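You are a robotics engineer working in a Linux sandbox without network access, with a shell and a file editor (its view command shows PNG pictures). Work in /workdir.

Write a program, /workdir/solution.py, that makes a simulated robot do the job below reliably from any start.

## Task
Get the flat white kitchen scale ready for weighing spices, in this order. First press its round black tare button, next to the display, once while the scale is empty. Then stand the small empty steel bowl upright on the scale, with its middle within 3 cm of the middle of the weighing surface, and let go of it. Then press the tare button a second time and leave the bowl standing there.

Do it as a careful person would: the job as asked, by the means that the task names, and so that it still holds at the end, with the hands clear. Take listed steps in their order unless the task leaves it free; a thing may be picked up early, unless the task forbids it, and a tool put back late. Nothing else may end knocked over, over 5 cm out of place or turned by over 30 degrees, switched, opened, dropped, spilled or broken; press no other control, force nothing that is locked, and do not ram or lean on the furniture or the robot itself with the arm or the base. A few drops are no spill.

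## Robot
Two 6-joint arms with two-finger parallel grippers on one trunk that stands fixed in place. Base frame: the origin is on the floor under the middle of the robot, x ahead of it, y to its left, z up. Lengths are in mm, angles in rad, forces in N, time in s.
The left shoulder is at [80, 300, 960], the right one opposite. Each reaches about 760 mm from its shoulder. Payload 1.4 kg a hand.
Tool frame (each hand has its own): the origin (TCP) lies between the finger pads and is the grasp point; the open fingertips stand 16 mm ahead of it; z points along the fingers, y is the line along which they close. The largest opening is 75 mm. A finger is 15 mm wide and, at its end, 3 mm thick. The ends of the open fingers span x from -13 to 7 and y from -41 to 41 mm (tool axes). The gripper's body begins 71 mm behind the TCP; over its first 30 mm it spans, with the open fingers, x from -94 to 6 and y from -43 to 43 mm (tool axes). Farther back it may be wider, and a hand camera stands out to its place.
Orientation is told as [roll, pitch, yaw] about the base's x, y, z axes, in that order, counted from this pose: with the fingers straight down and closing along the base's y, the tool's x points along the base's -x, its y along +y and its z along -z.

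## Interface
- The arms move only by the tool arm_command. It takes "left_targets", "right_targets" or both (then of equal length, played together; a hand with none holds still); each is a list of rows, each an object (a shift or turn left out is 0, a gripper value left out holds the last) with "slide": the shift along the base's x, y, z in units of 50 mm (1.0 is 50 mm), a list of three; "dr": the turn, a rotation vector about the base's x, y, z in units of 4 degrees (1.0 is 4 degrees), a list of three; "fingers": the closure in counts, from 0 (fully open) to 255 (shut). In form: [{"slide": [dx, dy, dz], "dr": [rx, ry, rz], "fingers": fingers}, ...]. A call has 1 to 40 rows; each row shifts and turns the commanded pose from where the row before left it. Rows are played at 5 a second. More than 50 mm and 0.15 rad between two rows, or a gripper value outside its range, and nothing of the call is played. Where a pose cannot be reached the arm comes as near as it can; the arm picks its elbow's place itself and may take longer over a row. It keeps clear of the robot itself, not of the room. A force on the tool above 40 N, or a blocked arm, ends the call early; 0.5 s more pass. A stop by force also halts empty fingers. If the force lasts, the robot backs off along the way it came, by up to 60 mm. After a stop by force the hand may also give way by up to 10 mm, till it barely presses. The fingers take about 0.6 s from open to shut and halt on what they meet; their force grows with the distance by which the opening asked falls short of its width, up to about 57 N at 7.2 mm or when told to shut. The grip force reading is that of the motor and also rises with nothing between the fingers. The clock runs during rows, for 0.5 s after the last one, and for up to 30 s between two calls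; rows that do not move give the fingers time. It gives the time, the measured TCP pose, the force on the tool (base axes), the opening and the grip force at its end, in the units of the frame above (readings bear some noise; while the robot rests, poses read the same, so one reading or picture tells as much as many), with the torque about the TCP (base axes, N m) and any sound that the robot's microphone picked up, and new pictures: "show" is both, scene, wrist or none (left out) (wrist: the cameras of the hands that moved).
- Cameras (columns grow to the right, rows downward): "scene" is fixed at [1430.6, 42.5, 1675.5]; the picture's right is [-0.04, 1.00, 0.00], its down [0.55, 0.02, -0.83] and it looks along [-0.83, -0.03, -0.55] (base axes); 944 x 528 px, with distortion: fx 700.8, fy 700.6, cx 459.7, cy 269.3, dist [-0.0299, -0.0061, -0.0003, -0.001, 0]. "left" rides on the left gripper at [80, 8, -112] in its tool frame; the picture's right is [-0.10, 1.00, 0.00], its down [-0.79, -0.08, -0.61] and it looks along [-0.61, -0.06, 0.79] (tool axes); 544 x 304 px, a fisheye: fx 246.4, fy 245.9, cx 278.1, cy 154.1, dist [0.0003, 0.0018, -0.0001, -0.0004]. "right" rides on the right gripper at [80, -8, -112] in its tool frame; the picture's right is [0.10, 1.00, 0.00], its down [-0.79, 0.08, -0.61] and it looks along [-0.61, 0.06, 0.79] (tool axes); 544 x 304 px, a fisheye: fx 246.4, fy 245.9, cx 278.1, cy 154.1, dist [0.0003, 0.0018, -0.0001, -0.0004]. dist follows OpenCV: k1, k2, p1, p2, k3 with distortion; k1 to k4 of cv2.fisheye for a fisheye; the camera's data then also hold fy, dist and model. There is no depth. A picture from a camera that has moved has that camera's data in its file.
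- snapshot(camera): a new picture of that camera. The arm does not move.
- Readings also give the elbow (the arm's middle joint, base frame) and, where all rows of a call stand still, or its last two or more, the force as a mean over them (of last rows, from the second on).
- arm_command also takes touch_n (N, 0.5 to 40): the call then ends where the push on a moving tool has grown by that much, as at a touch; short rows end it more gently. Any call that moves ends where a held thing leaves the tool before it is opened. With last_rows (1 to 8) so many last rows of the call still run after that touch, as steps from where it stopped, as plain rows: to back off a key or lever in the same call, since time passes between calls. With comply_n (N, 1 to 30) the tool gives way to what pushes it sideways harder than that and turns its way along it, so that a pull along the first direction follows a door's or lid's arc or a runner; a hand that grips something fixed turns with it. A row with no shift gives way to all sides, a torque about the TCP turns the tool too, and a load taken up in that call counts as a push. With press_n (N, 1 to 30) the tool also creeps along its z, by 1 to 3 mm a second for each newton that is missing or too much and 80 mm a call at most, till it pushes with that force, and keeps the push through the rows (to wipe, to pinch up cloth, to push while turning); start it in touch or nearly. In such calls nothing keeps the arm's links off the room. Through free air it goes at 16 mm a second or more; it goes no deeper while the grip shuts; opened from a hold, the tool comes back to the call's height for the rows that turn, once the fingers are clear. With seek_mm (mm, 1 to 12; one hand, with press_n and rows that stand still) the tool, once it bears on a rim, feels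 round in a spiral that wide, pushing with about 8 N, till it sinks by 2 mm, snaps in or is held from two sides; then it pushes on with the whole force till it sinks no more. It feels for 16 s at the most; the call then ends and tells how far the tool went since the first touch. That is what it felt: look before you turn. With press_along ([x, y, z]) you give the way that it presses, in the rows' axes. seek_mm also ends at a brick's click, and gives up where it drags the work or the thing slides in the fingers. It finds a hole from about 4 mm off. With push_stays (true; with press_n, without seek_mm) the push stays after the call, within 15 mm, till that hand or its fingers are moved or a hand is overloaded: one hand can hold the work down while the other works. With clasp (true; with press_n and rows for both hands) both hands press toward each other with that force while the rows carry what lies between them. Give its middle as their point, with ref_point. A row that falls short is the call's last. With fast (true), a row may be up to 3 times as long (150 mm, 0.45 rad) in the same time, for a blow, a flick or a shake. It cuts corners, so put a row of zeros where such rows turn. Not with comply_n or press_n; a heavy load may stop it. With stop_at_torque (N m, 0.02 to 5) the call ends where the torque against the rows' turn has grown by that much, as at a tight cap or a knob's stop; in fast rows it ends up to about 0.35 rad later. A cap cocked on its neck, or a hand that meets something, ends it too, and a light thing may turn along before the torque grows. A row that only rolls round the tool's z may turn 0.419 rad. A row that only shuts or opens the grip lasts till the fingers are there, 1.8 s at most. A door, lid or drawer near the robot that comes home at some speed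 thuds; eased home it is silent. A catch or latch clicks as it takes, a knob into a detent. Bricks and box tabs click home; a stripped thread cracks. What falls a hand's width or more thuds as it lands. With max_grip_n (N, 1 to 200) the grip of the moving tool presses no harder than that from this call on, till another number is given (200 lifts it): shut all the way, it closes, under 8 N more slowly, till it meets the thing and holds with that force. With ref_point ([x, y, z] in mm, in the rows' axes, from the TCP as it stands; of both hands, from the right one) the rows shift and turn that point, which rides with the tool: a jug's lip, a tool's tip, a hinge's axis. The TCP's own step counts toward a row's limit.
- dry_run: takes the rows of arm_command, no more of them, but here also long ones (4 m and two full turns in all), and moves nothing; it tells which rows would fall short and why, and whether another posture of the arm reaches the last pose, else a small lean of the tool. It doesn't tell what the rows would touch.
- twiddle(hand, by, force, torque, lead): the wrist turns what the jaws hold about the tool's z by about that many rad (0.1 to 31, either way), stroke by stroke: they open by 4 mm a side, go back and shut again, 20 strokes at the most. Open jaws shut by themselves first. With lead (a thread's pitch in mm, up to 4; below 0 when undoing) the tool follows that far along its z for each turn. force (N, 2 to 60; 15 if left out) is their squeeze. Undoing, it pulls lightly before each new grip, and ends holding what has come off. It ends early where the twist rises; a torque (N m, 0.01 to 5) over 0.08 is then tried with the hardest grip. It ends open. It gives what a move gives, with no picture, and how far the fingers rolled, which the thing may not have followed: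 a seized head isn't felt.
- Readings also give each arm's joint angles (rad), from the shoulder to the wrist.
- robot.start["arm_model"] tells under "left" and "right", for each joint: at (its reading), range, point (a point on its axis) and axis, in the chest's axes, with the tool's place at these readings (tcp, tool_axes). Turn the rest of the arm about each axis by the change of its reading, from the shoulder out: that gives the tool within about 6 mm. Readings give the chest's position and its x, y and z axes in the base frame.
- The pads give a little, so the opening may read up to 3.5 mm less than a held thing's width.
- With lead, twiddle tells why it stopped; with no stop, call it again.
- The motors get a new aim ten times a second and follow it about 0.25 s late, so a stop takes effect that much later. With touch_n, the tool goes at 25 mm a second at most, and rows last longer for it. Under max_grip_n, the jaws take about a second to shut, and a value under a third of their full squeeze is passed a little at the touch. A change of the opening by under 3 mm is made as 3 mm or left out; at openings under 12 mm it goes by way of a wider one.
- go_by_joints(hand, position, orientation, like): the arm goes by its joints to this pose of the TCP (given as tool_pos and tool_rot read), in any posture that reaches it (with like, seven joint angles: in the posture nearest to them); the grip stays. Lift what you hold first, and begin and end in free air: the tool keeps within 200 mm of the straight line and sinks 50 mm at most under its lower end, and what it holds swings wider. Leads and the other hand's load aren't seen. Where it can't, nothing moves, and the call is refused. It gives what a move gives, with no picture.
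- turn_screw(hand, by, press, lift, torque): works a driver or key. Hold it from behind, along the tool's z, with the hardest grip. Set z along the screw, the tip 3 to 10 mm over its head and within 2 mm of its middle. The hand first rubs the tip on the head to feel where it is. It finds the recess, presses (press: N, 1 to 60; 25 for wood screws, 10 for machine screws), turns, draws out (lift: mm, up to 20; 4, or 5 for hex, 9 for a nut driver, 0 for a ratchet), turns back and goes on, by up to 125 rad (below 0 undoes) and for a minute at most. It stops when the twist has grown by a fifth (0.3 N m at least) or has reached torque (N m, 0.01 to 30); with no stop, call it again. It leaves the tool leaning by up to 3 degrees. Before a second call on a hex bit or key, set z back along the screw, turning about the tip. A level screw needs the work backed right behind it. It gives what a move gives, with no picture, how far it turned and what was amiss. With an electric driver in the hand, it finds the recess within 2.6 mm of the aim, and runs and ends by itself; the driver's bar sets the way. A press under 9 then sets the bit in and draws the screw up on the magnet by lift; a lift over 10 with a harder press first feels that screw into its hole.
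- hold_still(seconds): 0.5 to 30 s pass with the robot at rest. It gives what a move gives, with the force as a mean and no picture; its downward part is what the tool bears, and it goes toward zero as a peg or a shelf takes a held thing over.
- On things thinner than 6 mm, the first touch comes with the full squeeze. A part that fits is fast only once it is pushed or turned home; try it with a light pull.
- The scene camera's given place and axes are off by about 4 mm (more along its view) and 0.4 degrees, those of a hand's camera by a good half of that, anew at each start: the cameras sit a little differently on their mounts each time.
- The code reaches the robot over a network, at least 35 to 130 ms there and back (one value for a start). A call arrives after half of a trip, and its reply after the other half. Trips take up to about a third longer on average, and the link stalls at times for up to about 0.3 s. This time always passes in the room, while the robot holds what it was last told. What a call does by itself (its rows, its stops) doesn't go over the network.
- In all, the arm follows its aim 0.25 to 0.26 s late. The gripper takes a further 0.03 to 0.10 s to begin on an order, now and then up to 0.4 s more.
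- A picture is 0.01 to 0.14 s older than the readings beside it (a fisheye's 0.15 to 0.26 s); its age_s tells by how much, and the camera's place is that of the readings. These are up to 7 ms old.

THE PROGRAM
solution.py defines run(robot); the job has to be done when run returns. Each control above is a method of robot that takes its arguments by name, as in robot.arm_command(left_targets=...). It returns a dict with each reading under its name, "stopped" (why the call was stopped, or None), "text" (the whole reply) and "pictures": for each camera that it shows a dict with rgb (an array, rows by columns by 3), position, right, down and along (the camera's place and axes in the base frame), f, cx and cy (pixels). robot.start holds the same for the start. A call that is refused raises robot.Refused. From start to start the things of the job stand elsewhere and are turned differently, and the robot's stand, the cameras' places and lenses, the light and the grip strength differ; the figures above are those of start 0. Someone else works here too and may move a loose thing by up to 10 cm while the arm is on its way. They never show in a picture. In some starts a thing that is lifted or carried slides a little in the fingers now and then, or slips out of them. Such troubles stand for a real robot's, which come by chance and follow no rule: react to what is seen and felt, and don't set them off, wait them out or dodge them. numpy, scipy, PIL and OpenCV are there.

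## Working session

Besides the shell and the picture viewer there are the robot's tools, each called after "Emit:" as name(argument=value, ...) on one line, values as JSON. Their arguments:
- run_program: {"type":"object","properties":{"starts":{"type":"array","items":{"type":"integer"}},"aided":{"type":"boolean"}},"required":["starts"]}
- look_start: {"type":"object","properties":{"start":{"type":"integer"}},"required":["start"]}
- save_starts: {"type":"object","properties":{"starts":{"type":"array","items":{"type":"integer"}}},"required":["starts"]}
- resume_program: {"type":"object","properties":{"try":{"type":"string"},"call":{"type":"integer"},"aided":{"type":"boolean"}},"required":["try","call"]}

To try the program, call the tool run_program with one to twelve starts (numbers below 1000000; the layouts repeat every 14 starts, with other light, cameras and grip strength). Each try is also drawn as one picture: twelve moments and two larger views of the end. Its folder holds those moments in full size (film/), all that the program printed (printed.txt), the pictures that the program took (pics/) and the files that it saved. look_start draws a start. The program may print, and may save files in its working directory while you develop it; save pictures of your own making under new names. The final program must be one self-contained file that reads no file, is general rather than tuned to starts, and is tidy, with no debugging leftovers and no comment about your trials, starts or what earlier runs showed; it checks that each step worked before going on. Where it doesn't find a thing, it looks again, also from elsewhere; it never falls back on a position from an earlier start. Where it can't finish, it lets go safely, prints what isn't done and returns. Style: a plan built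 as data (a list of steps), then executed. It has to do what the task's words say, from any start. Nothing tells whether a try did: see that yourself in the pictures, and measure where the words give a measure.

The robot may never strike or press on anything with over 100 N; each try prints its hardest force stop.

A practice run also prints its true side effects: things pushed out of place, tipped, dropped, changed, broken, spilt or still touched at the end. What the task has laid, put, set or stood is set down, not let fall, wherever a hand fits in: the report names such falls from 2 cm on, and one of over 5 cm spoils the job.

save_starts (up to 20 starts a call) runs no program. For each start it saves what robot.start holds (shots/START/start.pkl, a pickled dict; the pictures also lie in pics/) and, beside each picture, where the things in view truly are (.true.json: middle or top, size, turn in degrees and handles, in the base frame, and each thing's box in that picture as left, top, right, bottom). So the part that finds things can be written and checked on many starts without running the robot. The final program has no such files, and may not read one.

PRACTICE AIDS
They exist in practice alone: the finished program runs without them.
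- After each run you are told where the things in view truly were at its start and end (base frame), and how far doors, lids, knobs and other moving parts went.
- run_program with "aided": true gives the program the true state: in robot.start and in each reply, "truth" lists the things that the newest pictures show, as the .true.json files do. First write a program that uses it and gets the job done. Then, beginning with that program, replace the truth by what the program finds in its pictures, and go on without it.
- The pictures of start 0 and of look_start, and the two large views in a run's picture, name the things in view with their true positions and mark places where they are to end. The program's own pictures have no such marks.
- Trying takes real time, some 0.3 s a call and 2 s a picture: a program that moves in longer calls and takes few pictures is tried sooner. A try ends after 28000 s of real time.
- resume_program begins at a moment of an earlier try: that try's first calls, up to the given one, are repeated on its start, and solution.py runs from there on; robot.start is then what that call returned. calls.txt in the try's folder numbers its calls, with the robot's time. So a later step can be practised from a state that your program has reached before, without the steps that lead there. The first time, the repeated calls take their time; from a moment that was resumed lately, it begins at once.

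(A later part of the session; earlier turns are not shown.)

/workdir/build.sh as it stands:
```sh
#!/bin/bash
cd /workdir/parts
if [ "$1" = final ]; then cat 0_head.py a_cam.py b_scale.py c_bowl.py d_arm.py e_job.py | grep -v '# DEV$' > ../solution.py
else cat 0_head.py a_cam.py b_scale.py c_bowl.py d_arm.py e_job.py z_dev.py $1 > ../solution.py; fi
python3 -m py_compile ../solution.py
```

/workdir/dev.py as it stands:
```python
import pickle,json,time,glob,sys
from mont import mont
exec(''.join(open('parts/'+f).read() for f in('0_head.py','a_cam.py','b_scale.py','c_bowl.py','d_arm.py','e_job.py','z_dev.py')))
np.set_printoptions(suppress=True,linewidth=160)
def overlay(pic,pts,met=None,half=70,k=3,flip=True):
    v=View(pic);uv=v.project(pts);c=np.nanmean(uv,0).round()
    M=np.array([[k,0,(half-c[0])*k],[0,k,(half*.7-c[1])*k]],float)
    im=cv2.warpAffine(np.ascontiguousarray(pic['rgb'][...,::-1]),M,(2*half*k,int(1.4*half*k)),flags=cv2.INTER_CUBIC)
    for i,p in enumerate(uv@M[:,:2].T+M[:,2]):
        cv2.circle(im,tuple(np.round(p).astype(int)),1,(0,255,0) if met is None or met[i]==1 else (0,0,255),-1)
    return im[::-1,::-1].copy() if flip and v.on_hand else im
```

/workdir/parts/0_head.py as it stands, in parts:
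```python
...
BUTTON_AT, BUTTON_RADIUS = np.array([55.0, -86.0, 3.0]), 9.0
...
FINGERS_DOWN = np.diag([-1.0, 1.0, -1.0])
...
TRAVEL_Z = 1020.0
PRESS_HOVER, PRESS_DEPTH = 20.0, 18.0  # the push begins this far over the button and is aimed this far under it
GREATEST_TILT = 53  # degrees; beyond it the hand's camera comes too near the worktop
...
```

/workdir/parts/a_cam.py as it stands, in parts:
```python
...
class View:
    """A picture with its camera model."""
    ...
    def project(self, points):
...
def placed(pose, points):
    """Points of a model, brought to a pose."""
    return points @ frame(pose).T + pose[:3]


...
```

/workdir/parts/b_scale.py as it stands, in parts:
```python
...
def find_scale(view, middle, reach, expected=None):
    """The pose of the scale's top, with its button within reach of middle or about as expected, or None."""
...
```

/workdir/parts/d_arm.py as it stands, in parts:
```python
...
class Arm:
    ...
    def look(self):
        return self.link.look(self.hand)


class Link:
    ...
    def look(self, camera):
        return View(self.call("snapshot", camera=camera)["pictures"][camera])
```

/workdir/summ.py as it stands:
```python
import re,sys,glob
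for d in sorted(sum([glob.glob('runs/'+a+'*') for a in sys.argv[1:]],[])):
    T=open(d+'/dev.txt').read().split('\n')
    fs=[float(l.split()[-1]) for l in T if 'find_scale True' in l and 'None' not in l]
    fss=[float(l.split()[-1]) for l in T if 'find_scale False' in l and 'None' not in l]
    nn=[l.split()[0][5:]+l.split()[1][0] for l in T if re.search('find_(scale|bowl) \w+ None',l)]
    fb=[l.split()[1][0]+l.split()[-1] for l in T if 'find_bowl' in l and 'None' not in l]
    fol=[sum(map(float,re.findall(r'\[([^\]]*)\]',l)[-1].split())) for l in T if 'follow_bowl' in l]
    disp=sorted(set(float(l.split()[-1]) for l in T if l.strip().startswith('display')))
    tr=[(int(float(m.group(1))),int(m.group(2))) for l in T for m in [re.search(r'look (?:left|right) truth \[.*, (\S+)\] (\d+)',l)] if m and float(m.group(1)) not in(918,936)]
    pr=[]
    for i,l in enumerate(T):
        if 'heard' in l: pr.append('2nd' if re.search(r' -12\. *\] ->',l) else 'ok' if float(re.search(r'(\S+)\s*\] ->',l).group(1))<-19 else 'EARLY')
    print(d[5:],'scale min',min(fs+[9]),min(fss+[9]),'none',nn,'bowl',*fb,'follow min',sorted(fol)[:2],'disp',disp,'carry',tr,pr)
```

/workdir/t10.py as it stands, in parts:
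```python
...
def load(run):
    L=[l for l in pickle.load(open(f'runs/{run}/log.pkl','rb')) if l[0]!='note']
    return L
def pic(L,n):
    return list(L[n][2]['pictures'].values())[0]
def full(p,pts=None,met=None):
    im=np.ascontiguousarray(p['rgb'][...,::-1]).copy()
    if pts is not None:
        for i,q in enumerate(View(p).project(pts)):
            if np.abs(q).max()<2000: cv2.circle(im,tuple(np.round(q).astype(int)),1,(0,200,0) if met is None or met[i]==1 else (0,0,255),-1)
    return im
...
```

```bash
cd /workdir && cat runs/013_start14/dev.txt | cut -c1-170 | sed -n '35,175p'
```

```text
17 32.3 r [ 8.2  1.8 28. ] -> [652.5, -171.5, 934.9] gap 0.0  
18 35.1 r [ 0.  0. 60.] -> [652.6, -172.0, 995.1] gap 0.0  
19 look right truth [450.0, 122.0, 918.0] 0 
   find_scale True [603.2 -85.3 913.4   0.3   2.3  -1. ] 1.99
   display 29.5
   pressed 1 zero zero
   STEP stand the bowl in the middle of the pan
20 40.6 r [-465.6 -377.5   44.9] -> [188.5, -548.0, 1035.5] gap 0.0  
21 look scene truth [450.0, 122.0, 918.0] 0 
   find_bowl False [448.8 121.6 937.    0.   -0.   -0. ] 2.47
22 47.4 r [230.  636.7 -20.6] -> [419.4, 84.0, 1018.1] gap 0.0  
23 look right truth [450.0, 122.0, 918.0] 0 
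   find_bowl True [449.4 108.6 932.4  -0.    0.   -0. ] 2.72
   tilt right 39.0
24 51.1 r [ 27.8 -23.8 -27.7] -> [445.3, 63.4, 981.4] gap 42.1  
25 look right truth [450.0, 122.0, 918.0] 0 
   follow_bowl [452.7 111.5 930.3] [ 3.3  2.9 -2.1] [-1.7  2.3] [93.8 97.1]
26 54.1 r [ 22.5  17.8 -32. ] -> [465.9, 79.6, 958.9] gap 42.1  
27 look right truth [450.0, 122.0, 918.0] 0 
   follow_bowl [453.1 113.  930.9] [0.4 1.5 0.6] [-1.7  2.5] [85.4 97.2]
28 56.7 r [  2.3   3.1 -19.2] -> [470.7, 83.6, 945.0] gap 42.1  
29 look right truth [450.0, 122.0, 918.0] 0 
   follow_bowl [452.7 114.  931.3] [-0.4  0.9  0.4] [-1.7  2.5] [ 89.6 100. ]
30 59.1 r [ -2.9   0.1 -11.4] -> [467.4, 82.7, 931.2] gap 42.1  
31 look right truth [450.0, 122.0, 918.0] 0 
   follow_bowl [452.4 115.1 931.2] [-0.3  1.2 -0.1] [-1.5  2.9] [83.3 97.4]
32 61.3 r [ 0.2  2.1 -7. ] -> [468.5, 84.2, 925.8] gap 42.1  
33 look right truth [450.0, 122.0, 918.0] 0 
   follow_bowl [451.9 115.6 931.1] [-0.5  0.5 -0. ] [-1.5  2.6] [ 87.5 100. ]
34 63.1 r [0. 0. 0.] -> [468.7, 86.3, 926.5] gap 4.7  
35 65.9 r [ 0.  0. 52.] -> [466.6, 82.8, 964.0] gap 4.7  
36 look right truth [446.0, 115.0, 956.0] 3 
   follow_bowl [447.7 107.5 970.1] [-2.3 -4.7  1.7] [0.7 1.6] [79.2 97.4]
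37 69.4 r [ 71.1 -94.6 -12.5] -> [535.6, -8.7, 948.1] gap 4.7  
38 look right truth [520.0, 26.0, 942.0] 3 
   follow_bowl [522.2  20.5 953.8] [ 0.1  1.1 -0.3] [1.  0.9] [75.  94.7]
39 72.5 r [ 36.3 -48.9  11.1] -> [571.3, -58.1, 964.3] gap 4.7  
40 look right truth [560.0, -23.0, 960.0] 5 
   follow_bowl [560.9 -27.7 970.1] [-0.1  0.1 -0.1] [ 2.3 -1.6] [81.2 95. ]
41 75.5 r [ 36.8 -48.3  -5. ] -> [607.9, -106.1, 963.1] gap 4.7  
42 look right truth [600.0, -71.0, 959.0] 5 
   follow_bowl [601.2 -74.1 968.9] [0.6 0.7 0. ] [ 2.2 -1.7] [81.2 95. ]
   find_scale True [600.8 -93.5 909.4  -0.2   3.1  -1.4] 1.7
43 77.4 r [-1.1 -0.5 -4. ] -> [608.1, -106.7, 961.7] gap 4.7  
44 78.8 r [-1.1 -0.5 -4. ] -> [607.1, -107.1, 954.9] gap 4.7  
45 80.4 r [-1.1 -0.5 -4. ] -> [605.7, -107.4, 946.8] gap 4.7  
46 81.8 r [-1.1 -0.6 -4. ] -> [606.3, -107.6, 943.0] gap 4.7  
47 83.2 r [-1.1 -0.6 -4. ] -> [606.7, -107.5, 942.7] gap 4.7  
48 84.7 r [-1.1 -0.6 -4. ] -> [607.3, -107.5, 942.3] gap 4.7  
49 86.1 r [-1.1 -0.6 -4. ] -> [607.8, -107.2, 942.0] gap 4.7  
50 87.5 r [1.6 0.8 6. ] -> [605.2, -107.7, 942.3] gap 4.7  
51 88.7 r [0. 0. 0.] -> [604.1, -108.2, 942.9] gap 35.5  
52 90.7 r [ 0.  0. 30.] -> [604.1, -108.8, 973.3] gap 35.5  
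53 93.2 r [-22.2 -11.6  35. ] -> [585.7, -117.1, 1000.0] gap 35.5  
54 98.4 r [-398.7 -432.4   40. ] -> [185.9, -551.2, 1045.1] gap 35.5  
55 look scene truth [598.0, -73.0, 936.0] 0 
   find_scale False [600.9 -93.2 920.2  -0.1   0.1  -0. ] 1.63
   find_bowl False None 1.85
56 104.0 r [365.9 455.5 -13.6] -> [549.2, -101.9, 1036.1] gap 0.0  
57 look right truth [598.0, -73.0, 936.0] 0 
   find_scale True [596.3 -96.5 907.   -0.3   2.9  -1.1] 1.85
   find_bowl True [591.9 -80.1 947.3  -0.    0.    0. ] 2.69
   offset [-6.7 -2.   3.1]
   STEP press tare with the bowl on the scale
58 109.7 r [ 74.4 -86.8 -15.2] -> [623.8, -183.5, 1022.3] gap 0.0  
59 look right truth [598.0, -73.0, 936.0] 0 
   find_scale True [601.8 -87.2 910.3   0.1   2.5  -1.2] 1.97
   display 41.0
   aim [ 23.7   7.6 -96.6]
60 112.9 r [ 23.7   7.6 -42.1] -> [645.7, -179.1, 979.9] gap 0.0  
61 look right truth [598.0, -73.0, 936.0] 0 
   find_scale True [602.7 -84.2 912.4   0.3   2.   -0.7] 1.99
   display 41.0
   aim [  3.7   6.7 -52. ]
62 115.8 r [  3.7   6.7 -17.6] -> [651.2, -172.8, 963.5] gap 0.0  
63 look right truth [598.0, -73.0, 936.0] 0 
   find_scale True [603.  -84.2 913.2   0.5   2.1  -0.7] 1.95
   display 41.0
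   aim [ -1.4   0.4 -35.1]
64 118.3 r [ -1.4   0.4 -15.1] -> [649.9, -172.0, 945.1] gap 0.0  
65 look right truth [598.0, -73.0, 936.0] 0 
   find_scale True [606.3 -85.9 909.8  -0.1   2.1  -1.1] 1.64
   display 42.5
   aim [  2.7  -2.4 -19.1]
66 120.7 r [ 2.7 -2.4  0. ] -> [651.6, -173.0, 944.7] gap 0.0  
67 look right truth [598.0, -73.0, 936.0] 0 
   find_scale True [604.6 -85.6 913.5   0.5   2.5  -1. ] 1.93
   display 41.5
   aim [ -0.7  -0.9 -16.4]
68 look scene truth [598.0, -73.0, 936.0] 0 
   find_bowl False [597.4 -73.5 955.1   0.    0.   -0. ] 2.05
69 123.1 r [ -6.   -1.9 -34.4] -> [653.5, -173.5, 924.7] gap 0.0  ['heard: click']
70 124.7 r [ 8.2  1.6 28. ] -> [654.9, -172.8, 941.2] gap 0.0  
71 127.5 r [ 0.  0. 60.] -> [655.3, -172.8, 1002.6] gap 0.0  
72 look right truth [598.0, -73.0, 936.0] 0 
   find_scale True [603.3 -85.5 913.6   0.3   2.   -0.9] 1.94
   display 29.0
   pressed 1 load zero
   STEP see that the bowl still stands there
73 133.2 r [-468.3 -376.7   37.4] -> [186.7, -547.1, 1032.1] gap 0.0  
74 look scene truth [598.0, -73.0, 936.0] 0 
   find_scale False [600.8 -92.7 919.7  -0.1   0.2  -0.1] 1.61
   find_bowl False None 1.85
75 138.9 r [364.9 451.9  -0.6] -> [552.0, -101.1, 1035.9] gap 0.0  
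76 look right truth [598.0, -73.0, 936.0] 0 
   find_scale True [596.  -96.3 907.1  -0.4   2.8  -1.1] 1.87
   find_bowl True [592.4 -79.9 947.   -0.    0.    0. ] 2.79
   offset [-5.9 -2.   2.7]
   STEP take the hands away
77 144.7 r [-365.  -448.4    4.1] -> [185.9, -545.6, 1036.4] gap 0.0  
```

```bash
cd /workdir && sed -i 's/^PRESS_HOVER, PRESS_DEPTH = 20.0, 18.0/PRESS_HOVER, PRESS_DEPTH = 20.0, 21.0/' parts/0_head.py && ./build.sh && grep -n PRESS_DEPTH solution.py
```

```text
42:PRESS_HOVER, PRESS_DEPTH = 20.0, 21.0  # the push begins this far over the button and is aimed this far under it
734:            depth = PRESS_DEPTH
```

Emit:
run_program(starts=[23,24,25,26,27,28,29,30,31,32,33,34], aided=true)

```text
start 23: the program ran to its end; ended at 124 s after 67 calls; force stops 0; side effects: none; picture: runs/014_start23/film.png
truly, at the start (base frame, mm): kitchen scale tare button middle [655.0, -126.0, 919.0], slid to -0.0 (shut 0.0, open 2.0); small steel bowl middle [547.0, 211.0, 918.0], turned 34.0 degrees; kitchen scale pan top [600.0, -22.0, 918.0], turned 0.0 degrees; spoon middle [665.0, 200.0, 909.0], turned 86.0 degrees; kitchen scale middle [600.0, -40.0, 909.0], turned 0.0 degrees; small dough ball middle [698.0, 429.0, 914.0]
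truly, at the end (base frame, mm): kitchen scale tare button middle [655.0, -126.0, 919.0], slid to -0.0 (shut 0.0, open 2.0); small steel bowl middle [600.0, -24.0, 936.0], turned 2.0 degrees; kitchen scale pan top [600.0, -22.0, 918.0], turned 0.0 degrees
truly, parts that move: kitchen scale tare button slides from 0 (shut) to 2 (open) mm: -0 at the start, -0 to 2 on the way, -0 at the end; dial turns from 0 (shut) to 355 (open) degrees: 0 at the start, 0 to 0 on the way, 0 at the end
Done: the bowl stands on the tared scale.
clicks 2 grips 1 []

start 24: the program ran to its end; ended at 106 s after 58 calls; force stops 0; side effects: none; picture: runs/014_start24/film.png
truly, at the start (base frame, mm): kitchen scale tare button middle [655.0, -176.0, 919.0], slid to -0.0 (shut 0.0, open 2.0); small steel bowl middle [437.0, 34.0, 918.0], turned -46.0 degrees; kitchen scale pan top [600.0, -72.0, 918.0], turned 0.0 degrees; kitchen scale middle [600.0, -90.0, 909.0], turned 0.0 degrees; spoon middle [665.0, 150.0, 909.0], turned 86.0 degrees; small dough ball middle [698.0, 379.0, 914.0]
truly, at the end (base frame, mm): kitchen scale tare button middle [655.0, -176.0, 919.0], slid to -0.0 (shut 0.0, open 2.0); small steel bowl middle [593.0, -73.0, 936.0], turned -57.0 degrees; kitchen scale pan top [600.0, -72.0, 918.0], turned 0.0 degrees
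truly, parts that move: kitchen scale tare button slides from 0 (shut) to 2 (open) mm: -0 at the start, -0 to 2 on the way, -0 at the end
Done: the bowl stands on the tared scale.
clicks 2 grips 1 []

start 25: the program ran to its end; ended at 124 s after 70 calls; force stops 0; side effects: none; picture: runs/014_start25/film.png
truly, at the start (base frame, mm): kitchen scale tare button middle [655.0, -126.0, 919.0], slid to -0.0 (shut 0.0, open 2.0); small steel bowl middle [393.0, 195.0, 918.0], turned 33.0 degrees; kitchen scale pan top [600.0, -22.0, 918.0], turned 0.0 degrees; spoon middle [665.0, 200.0, 909.0], turned 86.0 degrees; kitchen scale middle [600.0, -40.0, 909.0], turned 0.0 degrees; small dough ball middle [698.0, 429.0, 914.0]
truly, at the end (base frame, mm): kitchen scale tare button middle [655.0, -126.0, 919.0], slid to -0.0 (shut 0.0, open 2.0); small steel bowl middle [589.0, -17.0, 936.0], turned 16.0 degrees; kitchen scale pan top [600.0, -22.0, 918.0], turned 0.0 degrees
truly, parts that move: kitchen scale tare button slides from 0 (shut) to 2 (open) mm: -0 at the start, -0 to 2 on the way, -0 at the end
Done: the bowl stands on the tared scale.
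clicks 2 grips 1 []

start 26: the program ran to its end; ended at 126 s after 68 calls; force stops 0; side effects: none; picture: runs/014_start26/film.png
truly, at the start (base frame, mm): kitchen scale tare button middle [655.0, -76.0, 919.0], slid to -0.0 (shut 0.0, open 2.0); small steel bowl middle [524.0, 255.0, 918.0], turned 56.0 degrees; kitchen scale pan top [600.0, 28.0, 918.0], turned 0.0 degrees; spoon middle [665.0, 250.0, 909.0], turned 86.0 degrees; kitchen scale middle [600.0, 10.0, 909.0], turned 0.0 degrees; small dough ball middle [698.0, 479.0, 914.0]
truly, at the end (base frame, mm): kitchen scale tare button middle [655.0, -76.0, 919.0], slid to -0.0 (shut 0.0, open 2.0); small steel bowl middle [595.0, 23.0, 936.0], turned 26.0 degrees; kitchen scale pan top [600.0, 28.0, 918.0], turned 0.0 degrees
truly, parts that move: kitchen scale tare button slides from 0 (shut) to 2 (open) mm: -0 at the start, -0 to 1.9 on the way, -0 at the end; dial turns from 0 (shut) to 355 (open) degrees: 0 at the start, 0 to 0 on the way, 0 at the end
Done: the bowl stands on the tared scale.
clicks 2 grips 1 []

start 27: the program ran to its end; ended at 116 s after 64 calls; force stops 0; side effects: none; picture: runs/014_start27/film.png
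truly, at the start (base frame, mm): kitchen scale tare button middle [655.0, -126.0, 919.0], slid to -0.0 (shut 0.0, open 2.0); small steel bowl middle [479.0, 289.0, 918.0], turned 80.0 degrees; kitchen scale pan top [600.0, -22.0, 918.0], turned 0.0 degrees; spoon middle [665.0, 200.0, 909.0], turned 86.0 degrees; kitchen scale middle [600.0, -40.0, 909.0], turned 0.0 degrees; small dough ball middle [698.0, 429.0, 914.0]
truly, at the end (base frame, mm): kitchen scale tare button middle [655.0, -126.0, 919.0], slid to -0.0 (shut 0.0, open 2.0); small steel bowl middle [599.0, -25.0, 936.0], turned 47.0 degrees; kitchen scale pan top [600.0, -22.0, 918.0], turned 0.0 degrees
truly, parts that move: kitchen scale tare button slides from 0 (shut) to 2 (open) mm: -0 at the start, -0 to 2 on the way, -0 at the end; dial turns from 0 (shut) to 355 (open) degrees: 0 at the start, 0 to 0 on the way, 0 at the end
Done: the bowl stands on the tared scale.
clicks 2 grips 1 []

start 28: the program ran to its end; ended at 130 s after 73 calls; force stops 0; side effects: none; picture: runs/014_start28/film.png
truly, at the start (base frame, mm): kitchen scale tare button middle [655.0, -176.0, 919.0], slid to -0.0 (shut 0.0, open 2.0); small steel bowl middle [450.0, 122.0, 918.0], turned -20.0 degrees; kitchen scale pan top [600.0, -72.0, 918.0], turned 0.0 degrees; kitchen scale middle [600.0, -90.0, 909.0], turned 0.0 degrees; spoon middle [665.0, 150.0, 909.0], turned 86.0 degrees; small dough ball middle [698.0, 379.0, 914.0]
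truly, at the end (base frame, mm): kitchen scale tare button middle [655.0, -176.0, 919.0], slid to -0.0 (shut 0.0, open 2.0); small steel bowl middle [600.0, -72.0, 936.0], turned -42.0 degrees; kitchen scale pan top [600.0, -72.0, 918.0], turned 0.0 degrees
truly, parts that move: kitchen scale tare button slides from 0 (shut) to 2 (open) mm: -0 at the start, -0 to 2 on the way, -0 at the end
Done: the bowl stands on the tared scale.
clicks 2 grips 1 []

start 29: the program ran to its end; ended at 122 s after 68 calls; force stops 0; side effects: none; picture: runs/014_start29/film.png
truly, at the start (base frame, mm): kitchen scale tare button middle [655.0, -76.0, 919.0], slid to -0.0 (shut 0.0, open 2.0); small steel bowl middle [470.0, 318.0, 918.0], turned -125.0 degrees; kitchen scale pan top [600.0, 28.0, 918.0], turned 0.0 degrees; spoon middle [665.0, 250.0, 909.0], turned 86.0 degrees; kitchen scale middle [600.0, 10.0, 909.0], turned 0.0 degrees; small dough ball middle [698.0, 479.0, 914.0]; pastry brush middle [755.0, 270.0, 906.0], turned 94.0 degrees
truly, at the end (base frame, mm): kitchen scale tare button middle [655.0, -76.0, 919.0], slid to -0.0 (shut 0.0, open 2.0); small steel bowl middle [596.0, 29.0, 936.0], turned -169.0 degrees; kitchen scale pan top [600.0, 28.0, 918.0], turned 0.0 degrees
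truly, parts that move: kitchen scale tare button slides from 0 (shut) to 2 (open) mm: -0 at the start, -0 to 2 on the way, -0 at the end; dial turns from 0 (shut) to 355 (open) degrees: 0 at the start, 0 to 0 on the way, 0 at the end
Done: the bowl stands on the tared scale.
clicks 2 grips 1 []

start 30: the program ran to its end; ended at 127 s after 68 calls; force stops 0; side effects: none; picture: runs/014_start30/film.png
truly, at the start (base frame, mm): kitchen scale tare button middle [655.0, -126.0, 919.0], slid to -0.0 (shut 0.0, open 2.0); small steel bowl middle [495.0, 159.0, 918.0], turned 126.0 degrees; kitchen scale pan top [600.0, -22.0, 918.0], turned 0.0 degrees; spoon middle [665.0, 200.0, 909.0], turned 86.0 degrees; kitchen scale middle [600.0, -40.0, 909.0], turned 0.0 degrees; small dough ball middle [698.0, 429.0, 914.0]
truly, at the end (base frame, mm): kitchen scale tare button middle [661.0, -123.0, 919.0], slid to -0.0 (shut 0.0, open 2.0); small steel bowl middle [599.0, -20.0, 936.0], turned 104.0 degrees; kitchen scale pan top [602.0, -22.0, 918.0], turned 2.0 degrees
truly, parts that move: kitchen scale tare button slides from 0 (shut) to 2 (open) mm: -0 at the start, -0 to 1.2 on the way, -0 at the end
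Done: the bowl stands on the tared scale.
clicks 2 grips 1 []

start 31: the program ran to its end; ended at 115 s after 61 calls; force stops 0; side effects: none; picture: runs/014_start31/film.png
truly, at the start (base frame, mm): kitchen scale tare button middle [655.0, -76.0, 919.0], slid to -0.0 (shut 0.0, open 2.0); small steel bowl middle [412.0, 208.0, 918.0], turned -94.0 degrees; kitchen scale pan top [600.0, 28.0, 918.0], turned 0.0 degrees; spoon middle [665.0, 250.0, 909.0], turned 86.0 degrees; kitchen scale middle [600.0, 10.0, 909.0], turned 0.0 degrees; small dough ball middle [698.0, 479.0, 914.0]
truly, at the end (base frame, mm): kitchen scale tare button middle [655.0, -76.0, 919.0], slid to -0.0 (shut 0.0, open 2.0); small steel bowl middle [593.0, 28.0, 936.0], turned -117.0 degrees; kitchen scale pan top [600.0, 28.0, 918.0], turned 0.0 degrees
truly, parts that move: kitchen scale tare button slides from 0 (shut) to 2 (open) mm: -0 at the start, -0 to 2 on the way, -0 at the end
Done: the bowl stands on the tared scale.
clicks 2 grips 1 []

start 32: the program ran to its end; ended at 114 s after 64 calls; force stops 0; side effects: none; picture: runs/014_start32/film.png
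truly, at the start (base frame, mm): kitchen scale tare button middle [655.0, -176.0, 919.0], slid to -0.0 (shut 0.0, open 2.0); small steel bowl middle [567.0, 261.0, 918.0], turned 56.0 degrees; kitchen scale pan top [600.0, -72.0, 918.0], turned 0.0 degrees; kitchen scale middle [600.0, -90.0, 909.0], turned 0.0 degrees; spoon middle [665.0, 150.0, 909.0], turned 86.0 degrees; small dough ball middle [698.0, 379.0, 914.0]
truly, at the end (base frame, mm): kitchen scale tare button middle [655.0, -176.0, 919.0], slid to -0.0 (shut 0.0, open 2.0); small steel bowl middle [606.0, -75.0, 936.0], turned 29.0 degrees; kitchen scale pan top [600.0, -72.0, 918.0], turned 0.0 degrees
truly, parts that move: kitchen scale tare button slides from 0 (shut) to 2 (open) mm: -0 at the start, -0 to 2 on the way, -0 at the end; dial turns from 0 (shut) to 355 (open) degrees: 0 at the start, 0 to 0 on the way, 0 at the end
Done: the bowl stands on the tared scale.
clicks 2 grips 1 []

start 33: the program ran to its end; ended at 130 s after 74 calls; force stops 0; side effects: none; picture: runs/014_start33/film.png
truly, at the start (base frame, mm): kitchen scale tare button middle [655.0, -176.0, 919.0], slid to -0.0 (shut 0.0, open 2.0); small steel bowl middle [507.0, 151.0, 918.0], turned -146.0 degrees; kitchen scale pan top [600.0, -72.0, 918.0], turned 0.0 degrees; kitchen scale middle [600.0, -90.0, 909.0], turned 0.0 degrees; spoon middle [665.0, 150.0, 909.0], turned 86.0 degrees; small dough ball middle [698.0, 379.0, 914.0]
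truly, at the end (base frame, mm): kitchen scale tare button middle [655.0, -176.0, 919.0], slid to -0.0 (shut 0.0, open 2.0); small steel bowl middle [601.0, -81.0, 936.0], turned -145.0 degrees; kitchen scale pan top [600.0, -72.0, 918.0], turned 0.0 degrees
truly, parts that move: kitchen scale tare button slides from 0 (shut) to 2 (open) mm: -0 at the start, -0 to 2 on the way, -0 at the end; dial turns from 0 (shut) to 355 (open) degrees: 0 at the start, 0 to 0 on the way, 0 at the end
Done: the bowl stands on the tared scale.
clicks 2 grips 1 []

start 34: the program ran to its end; ended at 120 s after 64 calls; force stops 0; side effects: none; picture: runs/014_start34/film.png
truly, at the start (base frame, mm): kitchen scale tare button middle [655.0, -126.0, 919.0], slid to -0.0 (shut 0.0, open 2.0); small steel bowl middle [530.0, 319.0, 918.0], turned 85.0 degrees; kitchen scale pan top [600.0, -22.0, 918.0], turned 0.0 degrees; spoon middle [665.0, 200.0, 909.0], turned 86.0 degrees; kitchen scale middle [600.0, -40.0, 909.0], turned 0.0 degrees; small dough ball middle [698.0, 429.0, 914.0]; pastry brush middle [755.0, 220.0, 906.0], turned 94.0 degrees
truly, at the end (base frame, mm): kitchen scale tare button middle [655.0, -126.0, 919.0], slid to -0.0 (shut 0.0, open 2.0); small steel bowl middle [600.0, -26.0, 936.0], turned 53.0 degrees; kitchen scale pan top [600.0, -22.0, 918.0], turned 0.0 degrees
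truly, parts that move: kitchen scale tare button slides from 0 (shut) to 2 (open) mm: -0 at the start, -0 to 2 on the way, -0 at the end; dial turns from 0 (shut) to 355 (open) degrees: 0 at the start, 0 to 0 on the way, 0 at the end
Done: the bowl stands on the tared scale.
clicks 2 grips 1 []
```

```bash
cd /workdir && python3 summ.py 014 2>/dev/null; cat runs/014_start30/dev.txt | cut -c1-170 | grep -v "follow_bowl" | sed -n '5,45p;85,150p'
```

```text
014_start23 scale min 1.25 1.85 none [] bowl F2.5 T2.51 F2.62 F2.52 F2.62 follow min [162.1, 164.6] disp [28.5, 29.0, 40.5, 41.0] carry [(953, 4), (954, 7), (953, 6), (952, 5)] ['ok', 'ok']
014_start24 scale min 1.8 1.77 none ['bowlF'] bowl F2.46 T2.29 F2.22 F2.19 follow min [159.3, 161.4] disp [29.0, 29.5, 40.5, 41.0] carry [(952, 1), (956, 4), (955, 4)] ['ok', 'ok']
014_start25 scale min 1.47 1.59 none ['bowlF'] bowl F2.52 T2.32 F2.52 F2.55 follow min [138.3, 149.6] disp [28.5, 29.0, 40.5, 41.0] carry [(961, 3), (949, 4), (956, 5), (953, 4)] ['ok', 'ok']
014_start26 scale min 1.28 1.67 none [] bowl F2.77 T2.44 F2.51 F2.04 F2.46 follow min [142.1, 142.1] disp [28.5, 29.0, 40.5, 41.0, 41.5] carry [(955, 3), (953, 5), (956, 5), (953, 4)] ['ok', 'ok']
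014_start27 scale min 1.24 1.77 none [] bowl F2.62 T2.43 F2.65 F2.07 F2.65 follow min [126.2, 132.5] disp [29.0, 29.5, 41.0] carry [(957, 1), (949, 3), (951, 4), (958, 3), (950, 3)] ['ok', 'ok']
014_start28 scale min 1.71 1.68 none ['bowlF'] bowl F2.7 T2.68 F2.32 F2.36 follow min [156.3, 156.7] disp [29.0, 40.5, 41.0, 41.5, 42.0] carry [(958, 0), (939, 1), (955, 2), (966, 3)] ['ok', 'ok']
014_start29 scale min 1.57 1.71 none [] bowl F2.32 T2.77 F2.66 F2.63 F2.67 follow min [146.7, 152.9] disp [29.0, 29.5, 41.0, 41.5] carry [(960, 2), (955, 3), (958, 4), (956, 3)] ['ok', 'ok']
014_start30 scale min 1.14 1.75 none [] bowl F2.59 T2.3 F2.28 F2.31 F2.25 follow min [136.7, 140.8] disp [29.0, 40.5, 41.0, 41.5] carry [(954, 4), (955, 7), (957, 6), (953, 6)] ['ok', 'ok']
014_start31 scale min 1.09 1.69 none ['bowlF'] bowl F2.67 T2.59 F2.61 F2.6 follow min [150.4, 151.7] disp [28.5, 29.0, 40.0, 41.0, 41.5] carry [(959, 3), (950, 5), (954, 6), (952, 5)] ['ok', 'ok']
014_start32 scale min 1.61 1.72 none ['bowlF'] bowl F2.69 T2.24 F2.37 F2.44 follow min [139.2, 140.0] disp [29.0, 29.5, 41.0, 41.5] carry [(919, 1), (950, 11), (955, 14), (956, 14), (956, 20)] ['ok', 'ok']
014_start33 scale min 1.6 1.47 none [] bowl F2.24 T2.79 F2.23 F2.21 F2.26 follow min [137.5, 146.7] disp [28.5, 29.0, 40.5, 41.0, 41.5, 42.0] carry [(961, 4), (941, 3), (952, 5), (956, 5)] ['ok', 'ok']
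014_start34 scale min 1.18 1.73 none ['bowlF'] bowl F2.81 T2.27 F2.66 F2.64 follow min [138.8, 138.8] disp [29.0, 29.5, 41.0] carry [(954, 3), (952, 2), (959, 2), (950, 1), (949, 1), (949, 1)] ['ok', 'ok']
4 12.9 r [ -55.1 -249.6   22.8] -> [185.5, -546.6, 1042.1] gap 74.9  
5 look scene truth [495.0, 159.0, 918.0] 0 
   find_scale False [600.7 -40.1 914.9  -0.   -0.1  -0.4] 1.75
   STEP press tare with the scale empty
6 18.7 r [443.3 412.5 -21.6] -> [629.6, -139.1, 1025.4] gap 0.0  
7 look right truth [495.0, 159.0, 918.0] 0 
   find_scale True [598.5 -42.7 902.   -2.4   3.8  -1.7] 1.94
   display 29.0
   aim [  13.1    6.5 -105.7]
8 21.9 r [ 13.1   6.5 -47.2] -> [643.2, -132.7, 978.4] gap 0.0  
9 look right truth [495.0, 159.0, 918.0] 0 
   find_scale True [601.1 -39.8 902.4  -2.8   3.8  -1.7] 1.97
   display 29.0
   aim [  2.2   3.1 -57.6]
10 24.5 r [  2.2   3.1 -20.7] -> [646.5, -130.0, 962.6] gap 0.0  
11 look right truth [495.0, 159.0, 918.0] 0 
   find_scale True [601.2 -38.5 902.5  -2.6   3.5  -1.5] 1.93
   display 29.0
   aim [ -0.8   1.8 -41.9]
12 26.8 r [ -0.8   1.8 -12. ] -> [645.6, -128.7, 949.9] gap 0.0  
13 look right truth [495.0, 159.0, 918.0] 0 
   find_scale True [601.9 -38.  902.1  -2.9   3.4  -1.6] 1.94
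   display 29.0
   aim [  0.8   0.9 -29.1]
14 29.1 r [ 0.8  0.9 -9.1] -> [646.5, -127.7, 941.0] gap 0.0  
15 look right truth [495.0, 159.0, 918.0] 0 
   find_scale True [602.5 -37.7 902.5  -2.8   3.5  -1.6] 1.91
   display 29.0
   aim [  0.5   0.2 -19.9]
16 31.2 r [ -5.5  -1.6 -40.9] -> [647.0, -127.2, 916.7] gap 0.0  ['heard: click']
17 32.8 r [ 8.9  2.8 31. ] -> [649.3, -125.7, 925.1] gap 0.0  
18 35.6 r [ 0.  0. 60.] -> [649.9, -125.4, 978.7] gap 0.0  
19 look right truth [495.0, 159.0, 918.0] 0 
   find_scale True [602.8 -39.4 903.8  -2.8   3.6  -0.6] 1.97
   display 29.0
   pressed 1 zero zero
   STEP stand the bowl in the middle of the pan
20 38.4 r [-17.8  -5.3  41.3] -> [633.6, -129.1, 1013.6] gap 0.0  
21 43.8 r [-446.6 -420.4   26.4] -> [185.3, -546.6, 1049.7] gap 0.0  
22 look scene truth [495.0, 159.0, 918.0] 0 
   find_bowl False [497.5 157.3 937.1   0.   -0.   -0. ] 2.59
54 look right truth [598.0, -21.0, 936.0] 0 
   find_scale True [599.5 -42.8 900.8  -2.9   3.3  -0.6] 1.94
   display 40.5
   aim [  16.6    5.5 -104.5]
55 106.2 r [ 16.6   5.5 -46.5] -> [647.2, -131.4, 982.9] gap 0.0  
56 look right truth [598.0, -21.0, 936.0] 0 
   find_scale True [601.7 -39.7 902.4  -2.8   3.7  -0.7] 1.95
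   display 41.0
   aim [  0.2   2.7 -62.5]
57 109.0 r [  0.2   2.7 -23.3] -> [647.5, -128.5, 958.8] gap 0.0  
58 look right truth [598.0, -21.0, 936.0] 0 
   find_scale True [602.4 -38.4 902.1  -2.9   3.3  -0.5] 1.92
   display 41.0
   aim [  1.    1.3 -38. ]
59 111.5 r [  1.    1.3 -18. ] -> [648.8, -127.5, 942.1] gap 0.0  
60 look right truth [598.0, -21.0, 936.0] 0 
   find_scale True [603.4 -37.5 902.5  -2.7   3.5  -0.5] 1.9
   display 41.5
   aim [  0.7   1.2 -21.4]
61 look scene truth [598.0, -21.0, 936.0] 0 
   find_bowl False [599.3 -20.9 955.    0.   -0.    0. ] 2.31
62 114.4 r [ -5.4  -0.6 -42.4] -> [650.3, -126.5, 916.4] gap 0.0  ['heard: click']
63 116.0 r [ 8.9  2.7 31. ] -> [652.0, -125.9, 924.1] gap 0.0  
64 118.8 r [ 0.  0. 60.] -> [652.0, -125.0, 975.4] gap 0.0  
65 look right truth [599.0, -20.0, 936.0] 0 
   find_scale True [604.  -39.3 903.5  -3.    3.2   0.8] 1.94
   display 29.0
   pressed 1 load zero
   STEP see that the bowl still stands there
66 121.6 r [-19.2  -5.7  44.6] -> [634.3, -129.2, 1014.5] gap 0.0  
67 127.0 r [-447.3 -420.3   25.5] -> [184.7, -548.1, 1050.1] gap 0.0  
68 look scene truth [599.0, -20.0, 936.0] 0 
   find_scale False [603.2 -39.9 915.3  -0.1  -0.1   1.9] 1.75
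   find_bowl False [599.5 -18.4 952.2   0.   -0.    0. ] 2.25
   offset [-2.9  3.6 -0.1]
   STEP take the hands away
```

View /workdir/runs/014_start30/film.png

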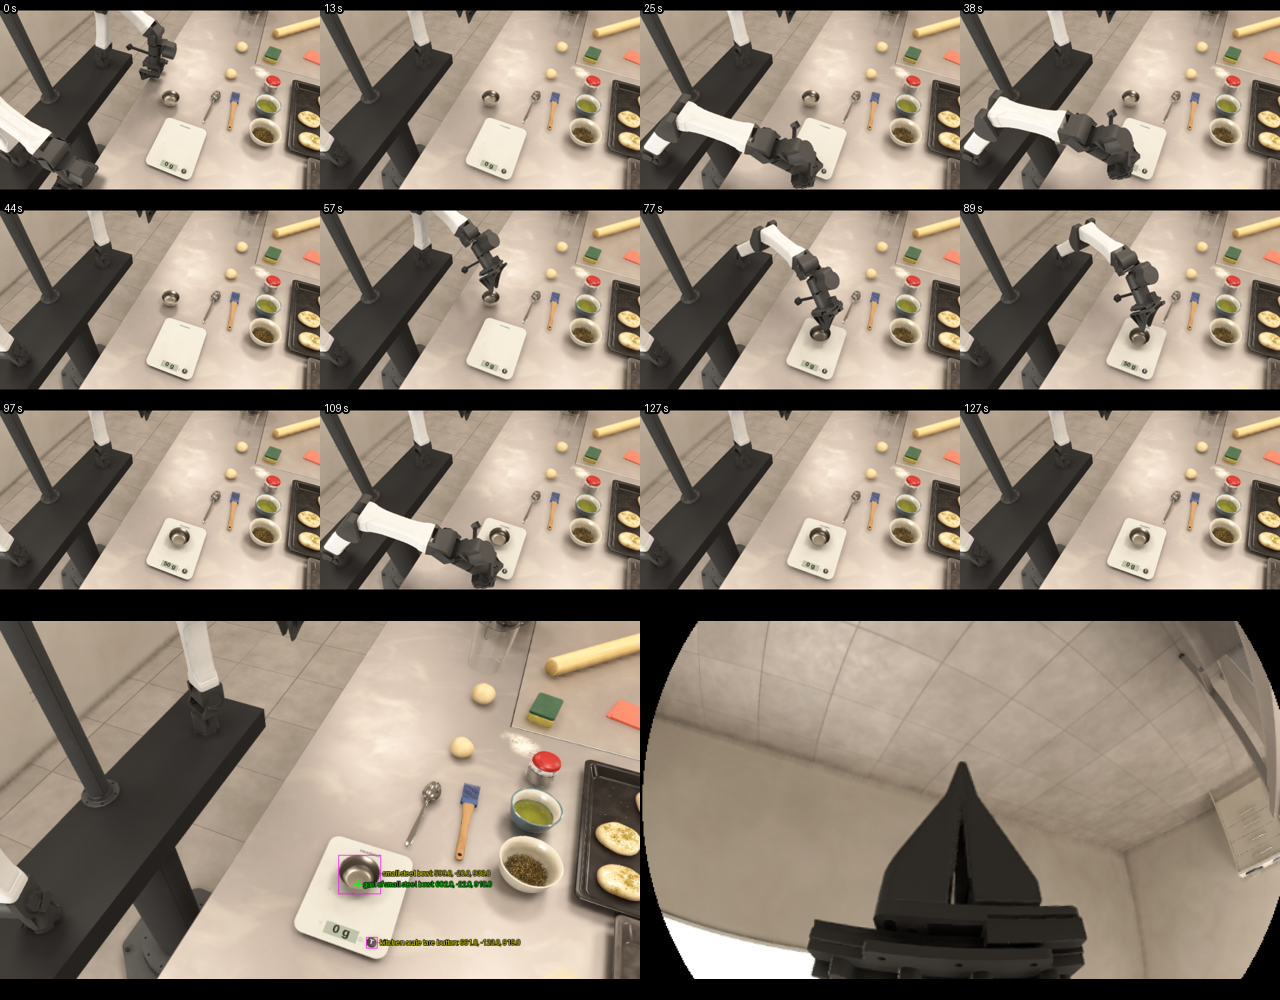

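```bash
cd /workdir && head -22 runs/014_start30/calls.txt | cut -c1-150; cat t10.py; cat > parts/x_look.py <<'EOF'


def run(robot):
    import pickle
    r = robot.snapshot(camera="right"); s = robot.snapshot(camera="scene")
    print(r["text"][:1500])
    print([t for t in r.get("truth", []) if "button" in t["name"]])
    pickle.dump((r, s), open("look.pkl", "wb"))
EOF
./build.sh x_look.py
```

```text
1 2.6 s arm_command
2 6.5 s arm_command
3 9.1 s arm_command
4 12.9 s arm_command
5 13.0 s snapshot
6 18.7 s arm_command
7 18.8 s snapshot
8 21.9 s arm_command
9 21.9 s snapshot
10 24.5 s arm_command
11 24.6 s snapshot
12 26.8 s arm_command
13 26.9 s snapshot
14 29.1 s arm_command
15 29.2 s snapshot
16 31.2 s arm_command
17 32.8 s arm_command
18 35.6 s arm_command
19 35.8 s snapshot
20 38.4 s arm_command
21 43.8 s arm_command
22 43.9 s snapshot
exec(open('dev.py').read())
def load(run):
    L=[l for l in pickle.load(open(f'runs/{run}/log.pkl','rb')) if l[0]!='note']
    return L
def pic(L,n):
    return list(L[n][2]['pictures'].values())[0]
def full(p,pts=None,met=None):
    im=np.ascontiguousarray(p['rgb'][...,::-1]).copy()
    if pts is not None:
        for i,q in enumerate(View(p).project(pts)):
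            if np.abs(q).max()<2000: cv2.circle(im,tuple(np.round(q).astype(int)),1,(0,200,0) if met is None or met[i]==1 else (0,0,255),-1)
    return im
if __name__=='__main__':
    L=load('009_start1')
    ims=[full(pic(L,n)) for n in (56,58,70)]
    pose=np.r_[600.9,9.6,914.6,np.radians([2.1,1,0])]
    p=pic(L,34); pose,met=fit_edges(View(p),SCALE_EDGES,pose,np.array([20,20,12,.06,.06,.06]),(2,))
    ims+=[full(p),full(p,placed(pose,SCALE_EDGES[0][:,0]),met),cv2.resize(full(pic(L,49)),(544,304))]
    mont(ims,3,'my/v.png')
```

Emit:
resume_program(try="014_start30", call=16, aided=true)

```text
start 30: the program ran to its end; ended at 32 s after 2 calls; force stops 0; side effects: scale is still touched; scale tare is still touched; picture: runs/015_start30/film.png
truly, at the start (base frame, mm): kitchen scale tare button middle [655.0, -126.0, 919.0], slid to -0.0 (shut 0.0, open 2.0); small steel bowl middle [495.0, 159.0, 918.0], turned 126.0 degrees; kitchen scale pan top [600.0, -22.0, 918.0], turned 0.0 degrees; spoon middle [665.0, 200.0, 909.0], turned 86.0 degrees; kitchen scale middle [600.0, -40.0, 909.0], turned 0.0 degrees; small dough ball middle [698.0, 429.0, 914.0]
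truly, at the end (base frame, mm): kitchen scale tare button middle [657.0, -125.0, 918.0], slid to 1.2 (shut 0.0, open 2.0); small steel bowl middle [495.0, 159.0, 918.0], turned 126.0 degrees; kitchen scale pan top [601.0, -22.0, 918.0], turned 1.0 degrees; kitchen scale middle [601.0, -40.0, 909.0], turned 1.0 degrees; herb bowl middle [885.0, 130.0, 926.0], turned 0.0 degrees; spoon middle [665.0, 200.0, 909.0], turned 86.0 degrees; pastry brush middle [755.0, 220.0, 906.0], turned 94.0 degrees
truly, parts that move: kitchen scale tare button slides from 0 (shut) to 2 (open) mm: -0 at the start, -0 to 1.2 on the way, 1.2 at the end
taken
[{'name': 'kitchen scale tare button', 'centre': [657.0, -125.0, 918.0], 'handles': [[657.0, -125.0, 919.0]], 'moves': 'slides', 'axis': [0.0, 0.0, -1.0], 'now': 1.2, 'shut_open': [0.0, 2.0]}]
```

```bash
cd /workdir && cat > t20.py <<'EOF'
exec(open('t10.py').read().split("if __name__")[0])
r,s=pickle.load(open('runs/015_start30/look.pkl','rb'))
def crop(p,pt,half,zoom):
    v=View(p); u=v.project(np.array(pt,float)); im=full(p); x,y=int(u[0]),int(u[1])
    im=cv2.copyMakeBorder(im,half,half,half,half,cv2.BORDER_CONSTANT)
    return cv2.resize(im[y:y+2*half,x:x+2*half],None,fx=zoom,fy=zoom,interpolation=cv2.INTER_CUBIC)
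L=load('014_start30')
a=crop(r['pictures']['right'],[657,-122,905],60,4); b=crop(s['pictures']['scene'],[657,-125,921],40,6); c=crop(pic(L,15),[657,-122,905],60,4)
cv2.imwrite('my/v.png',np.hstack([c,a,b]))
print(r['right_tool_pos'],r['right_tool_rot'],r['right_contact_force'],L[15][2]['right_contact_force'],L[16][2]['right_contact_force'])
EOF
python3 t20.py
```

```text
Traceback (most recent call last):
  File "/workdir/t20.py", line 10, in <module>
    print(r['right_tool_pos'],r['right_tool_rot'],r['right_contact_force'],L[15][2]['right_contact_force'],L[16][2]['right_contact_force'])
          ~^^^^^^^^^^^^^^^^^^
KeyError: 'right_tool_pos'
```

View /workdir/my/v.png

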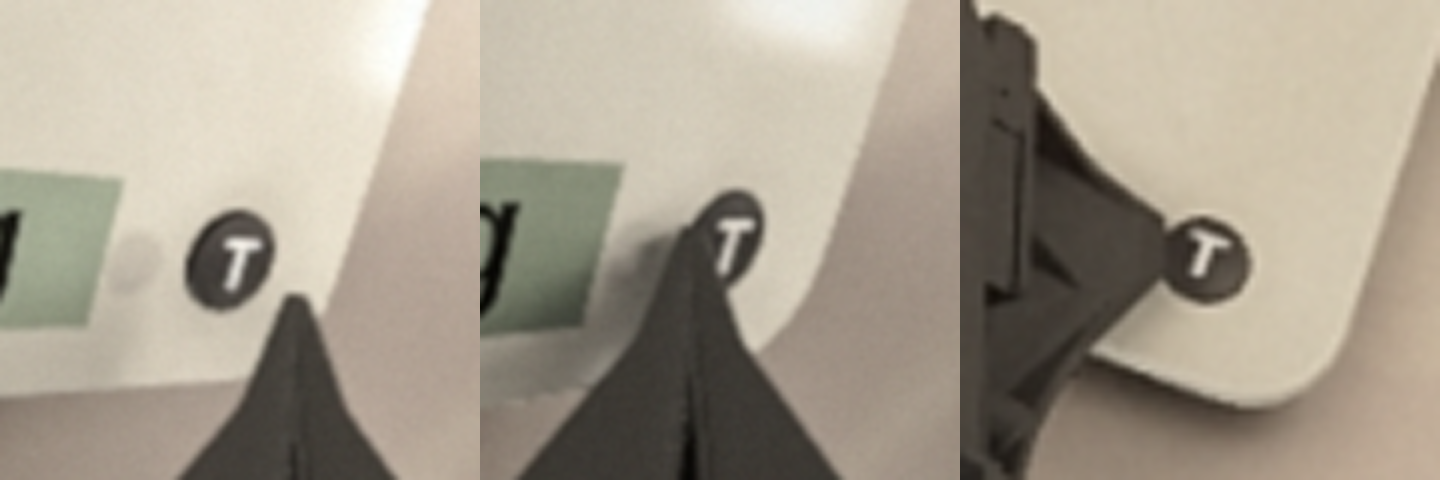

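```bash
cd /workdir && ./build.sh && cat dev.py && cat > t21.py <<'EOF'
exec(open('t10.py').read().split("if __name__")[0])
import glob,sys
np.set_printoptions(suppress=True,precision=1,linewidth=200)
r,s=pickle.load(open('runs/015_start30/look.pkl','rb'))
L=load('014_start30')
st=L[16][2]
pos=np.array(st['right_tool_pos']); ax=Rotation.from_euler('xyz',st['right_tool_rot']).as_matrix()@FINGERS_DOWN
v=View(r['pictures']['right'])
print('cam in tool',(v.position-pos)@ax)
sc=find_scale(v,np.array([655,-126,905.]),130,np.array([602.5,-37.7,902.5,-.05,.06,-.03]))
print(sc, placed(sc,BUTTON_AT), pos+ax@[0,-3,16], pos+ax@[0,3,16], ax)
im=cv2.resize(full(r['pictures']['right']),None,fx=6,fy=6,interpolation=cv2.INTER_CUBIC)
for q,c in (([0,0,16],(0,0,255)),([0,3,16],(0,255,0)),([0,-3,16],(255,0,0)),([5,0,16],(0,255,255)),([-5,0,16],(255,255,0))):
    u=v.project(pos+ax@q); cv2.circle(im,tuple(np.round((u+.5)*6).astype(int)),3,c,-1)
u=v.project(pos+ax@[0,0,16]); x,y=(u*6).astype(int)
cv2.imwrite('my/v.png',im[y-300:y+300,x-400:x+400])
print(st['right_contact_force'],L[14][2]['right_contact_force'])
EOF
python3 t21.py
```

```text
import pickle,json,time,glob,sys
from mont import mont
exec(''.join(open('parts/'+f).read() for f in('0_head.py','a_cam.py','b_scale.py','c_bowl.py','d_arm.py','e_job.py','z_dev.py')))
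np.set_printoptions(suppress=True,linewidth=160)
def overlay(pic,pts,met=None,half=70,k=3,flip=True):
    v=View(pic);uv=v.project(pts);c=np.nanmean(uv,0).round()
    M=np.array([[k,0,(half-c[0])*k],[0,k,(half*.7-c[1])*k]],float)
    im=cv2.warpAffine(np.ascontiguousarray(pic['rgb'][...,::-1]),M,(2*half*k,int(1.4*half*k)),flags=cv2.INTER_CUBIC)
    for i,p in enumerate(uv@M[:,:2].T+M[:,2]):
        cv2.circle(im,tuple(np.round(p).astype(int)),1,(0,255,0) if met is None or met[i]==1 else (0,0,255),-1)
    return im[::-1,::-1].copy() if flip and v.on_hand else im
cam in tool [  77.8   -8.  -112.2]
[605.5 -36.3 901.6  -0.    0.1  -0. ] [ 659.1 -123.2  905. ] [ 654.6 -124.8  902.5] [ 659.  -123.5  906.3] [[-0.3  0.7  0.6]
 [ 1.   0.2  0.2]
 [ 0.   0.6 -0.8]]
[-2.9, -1.6, 6.1] [-0.3, -0.7, 2.6]
```

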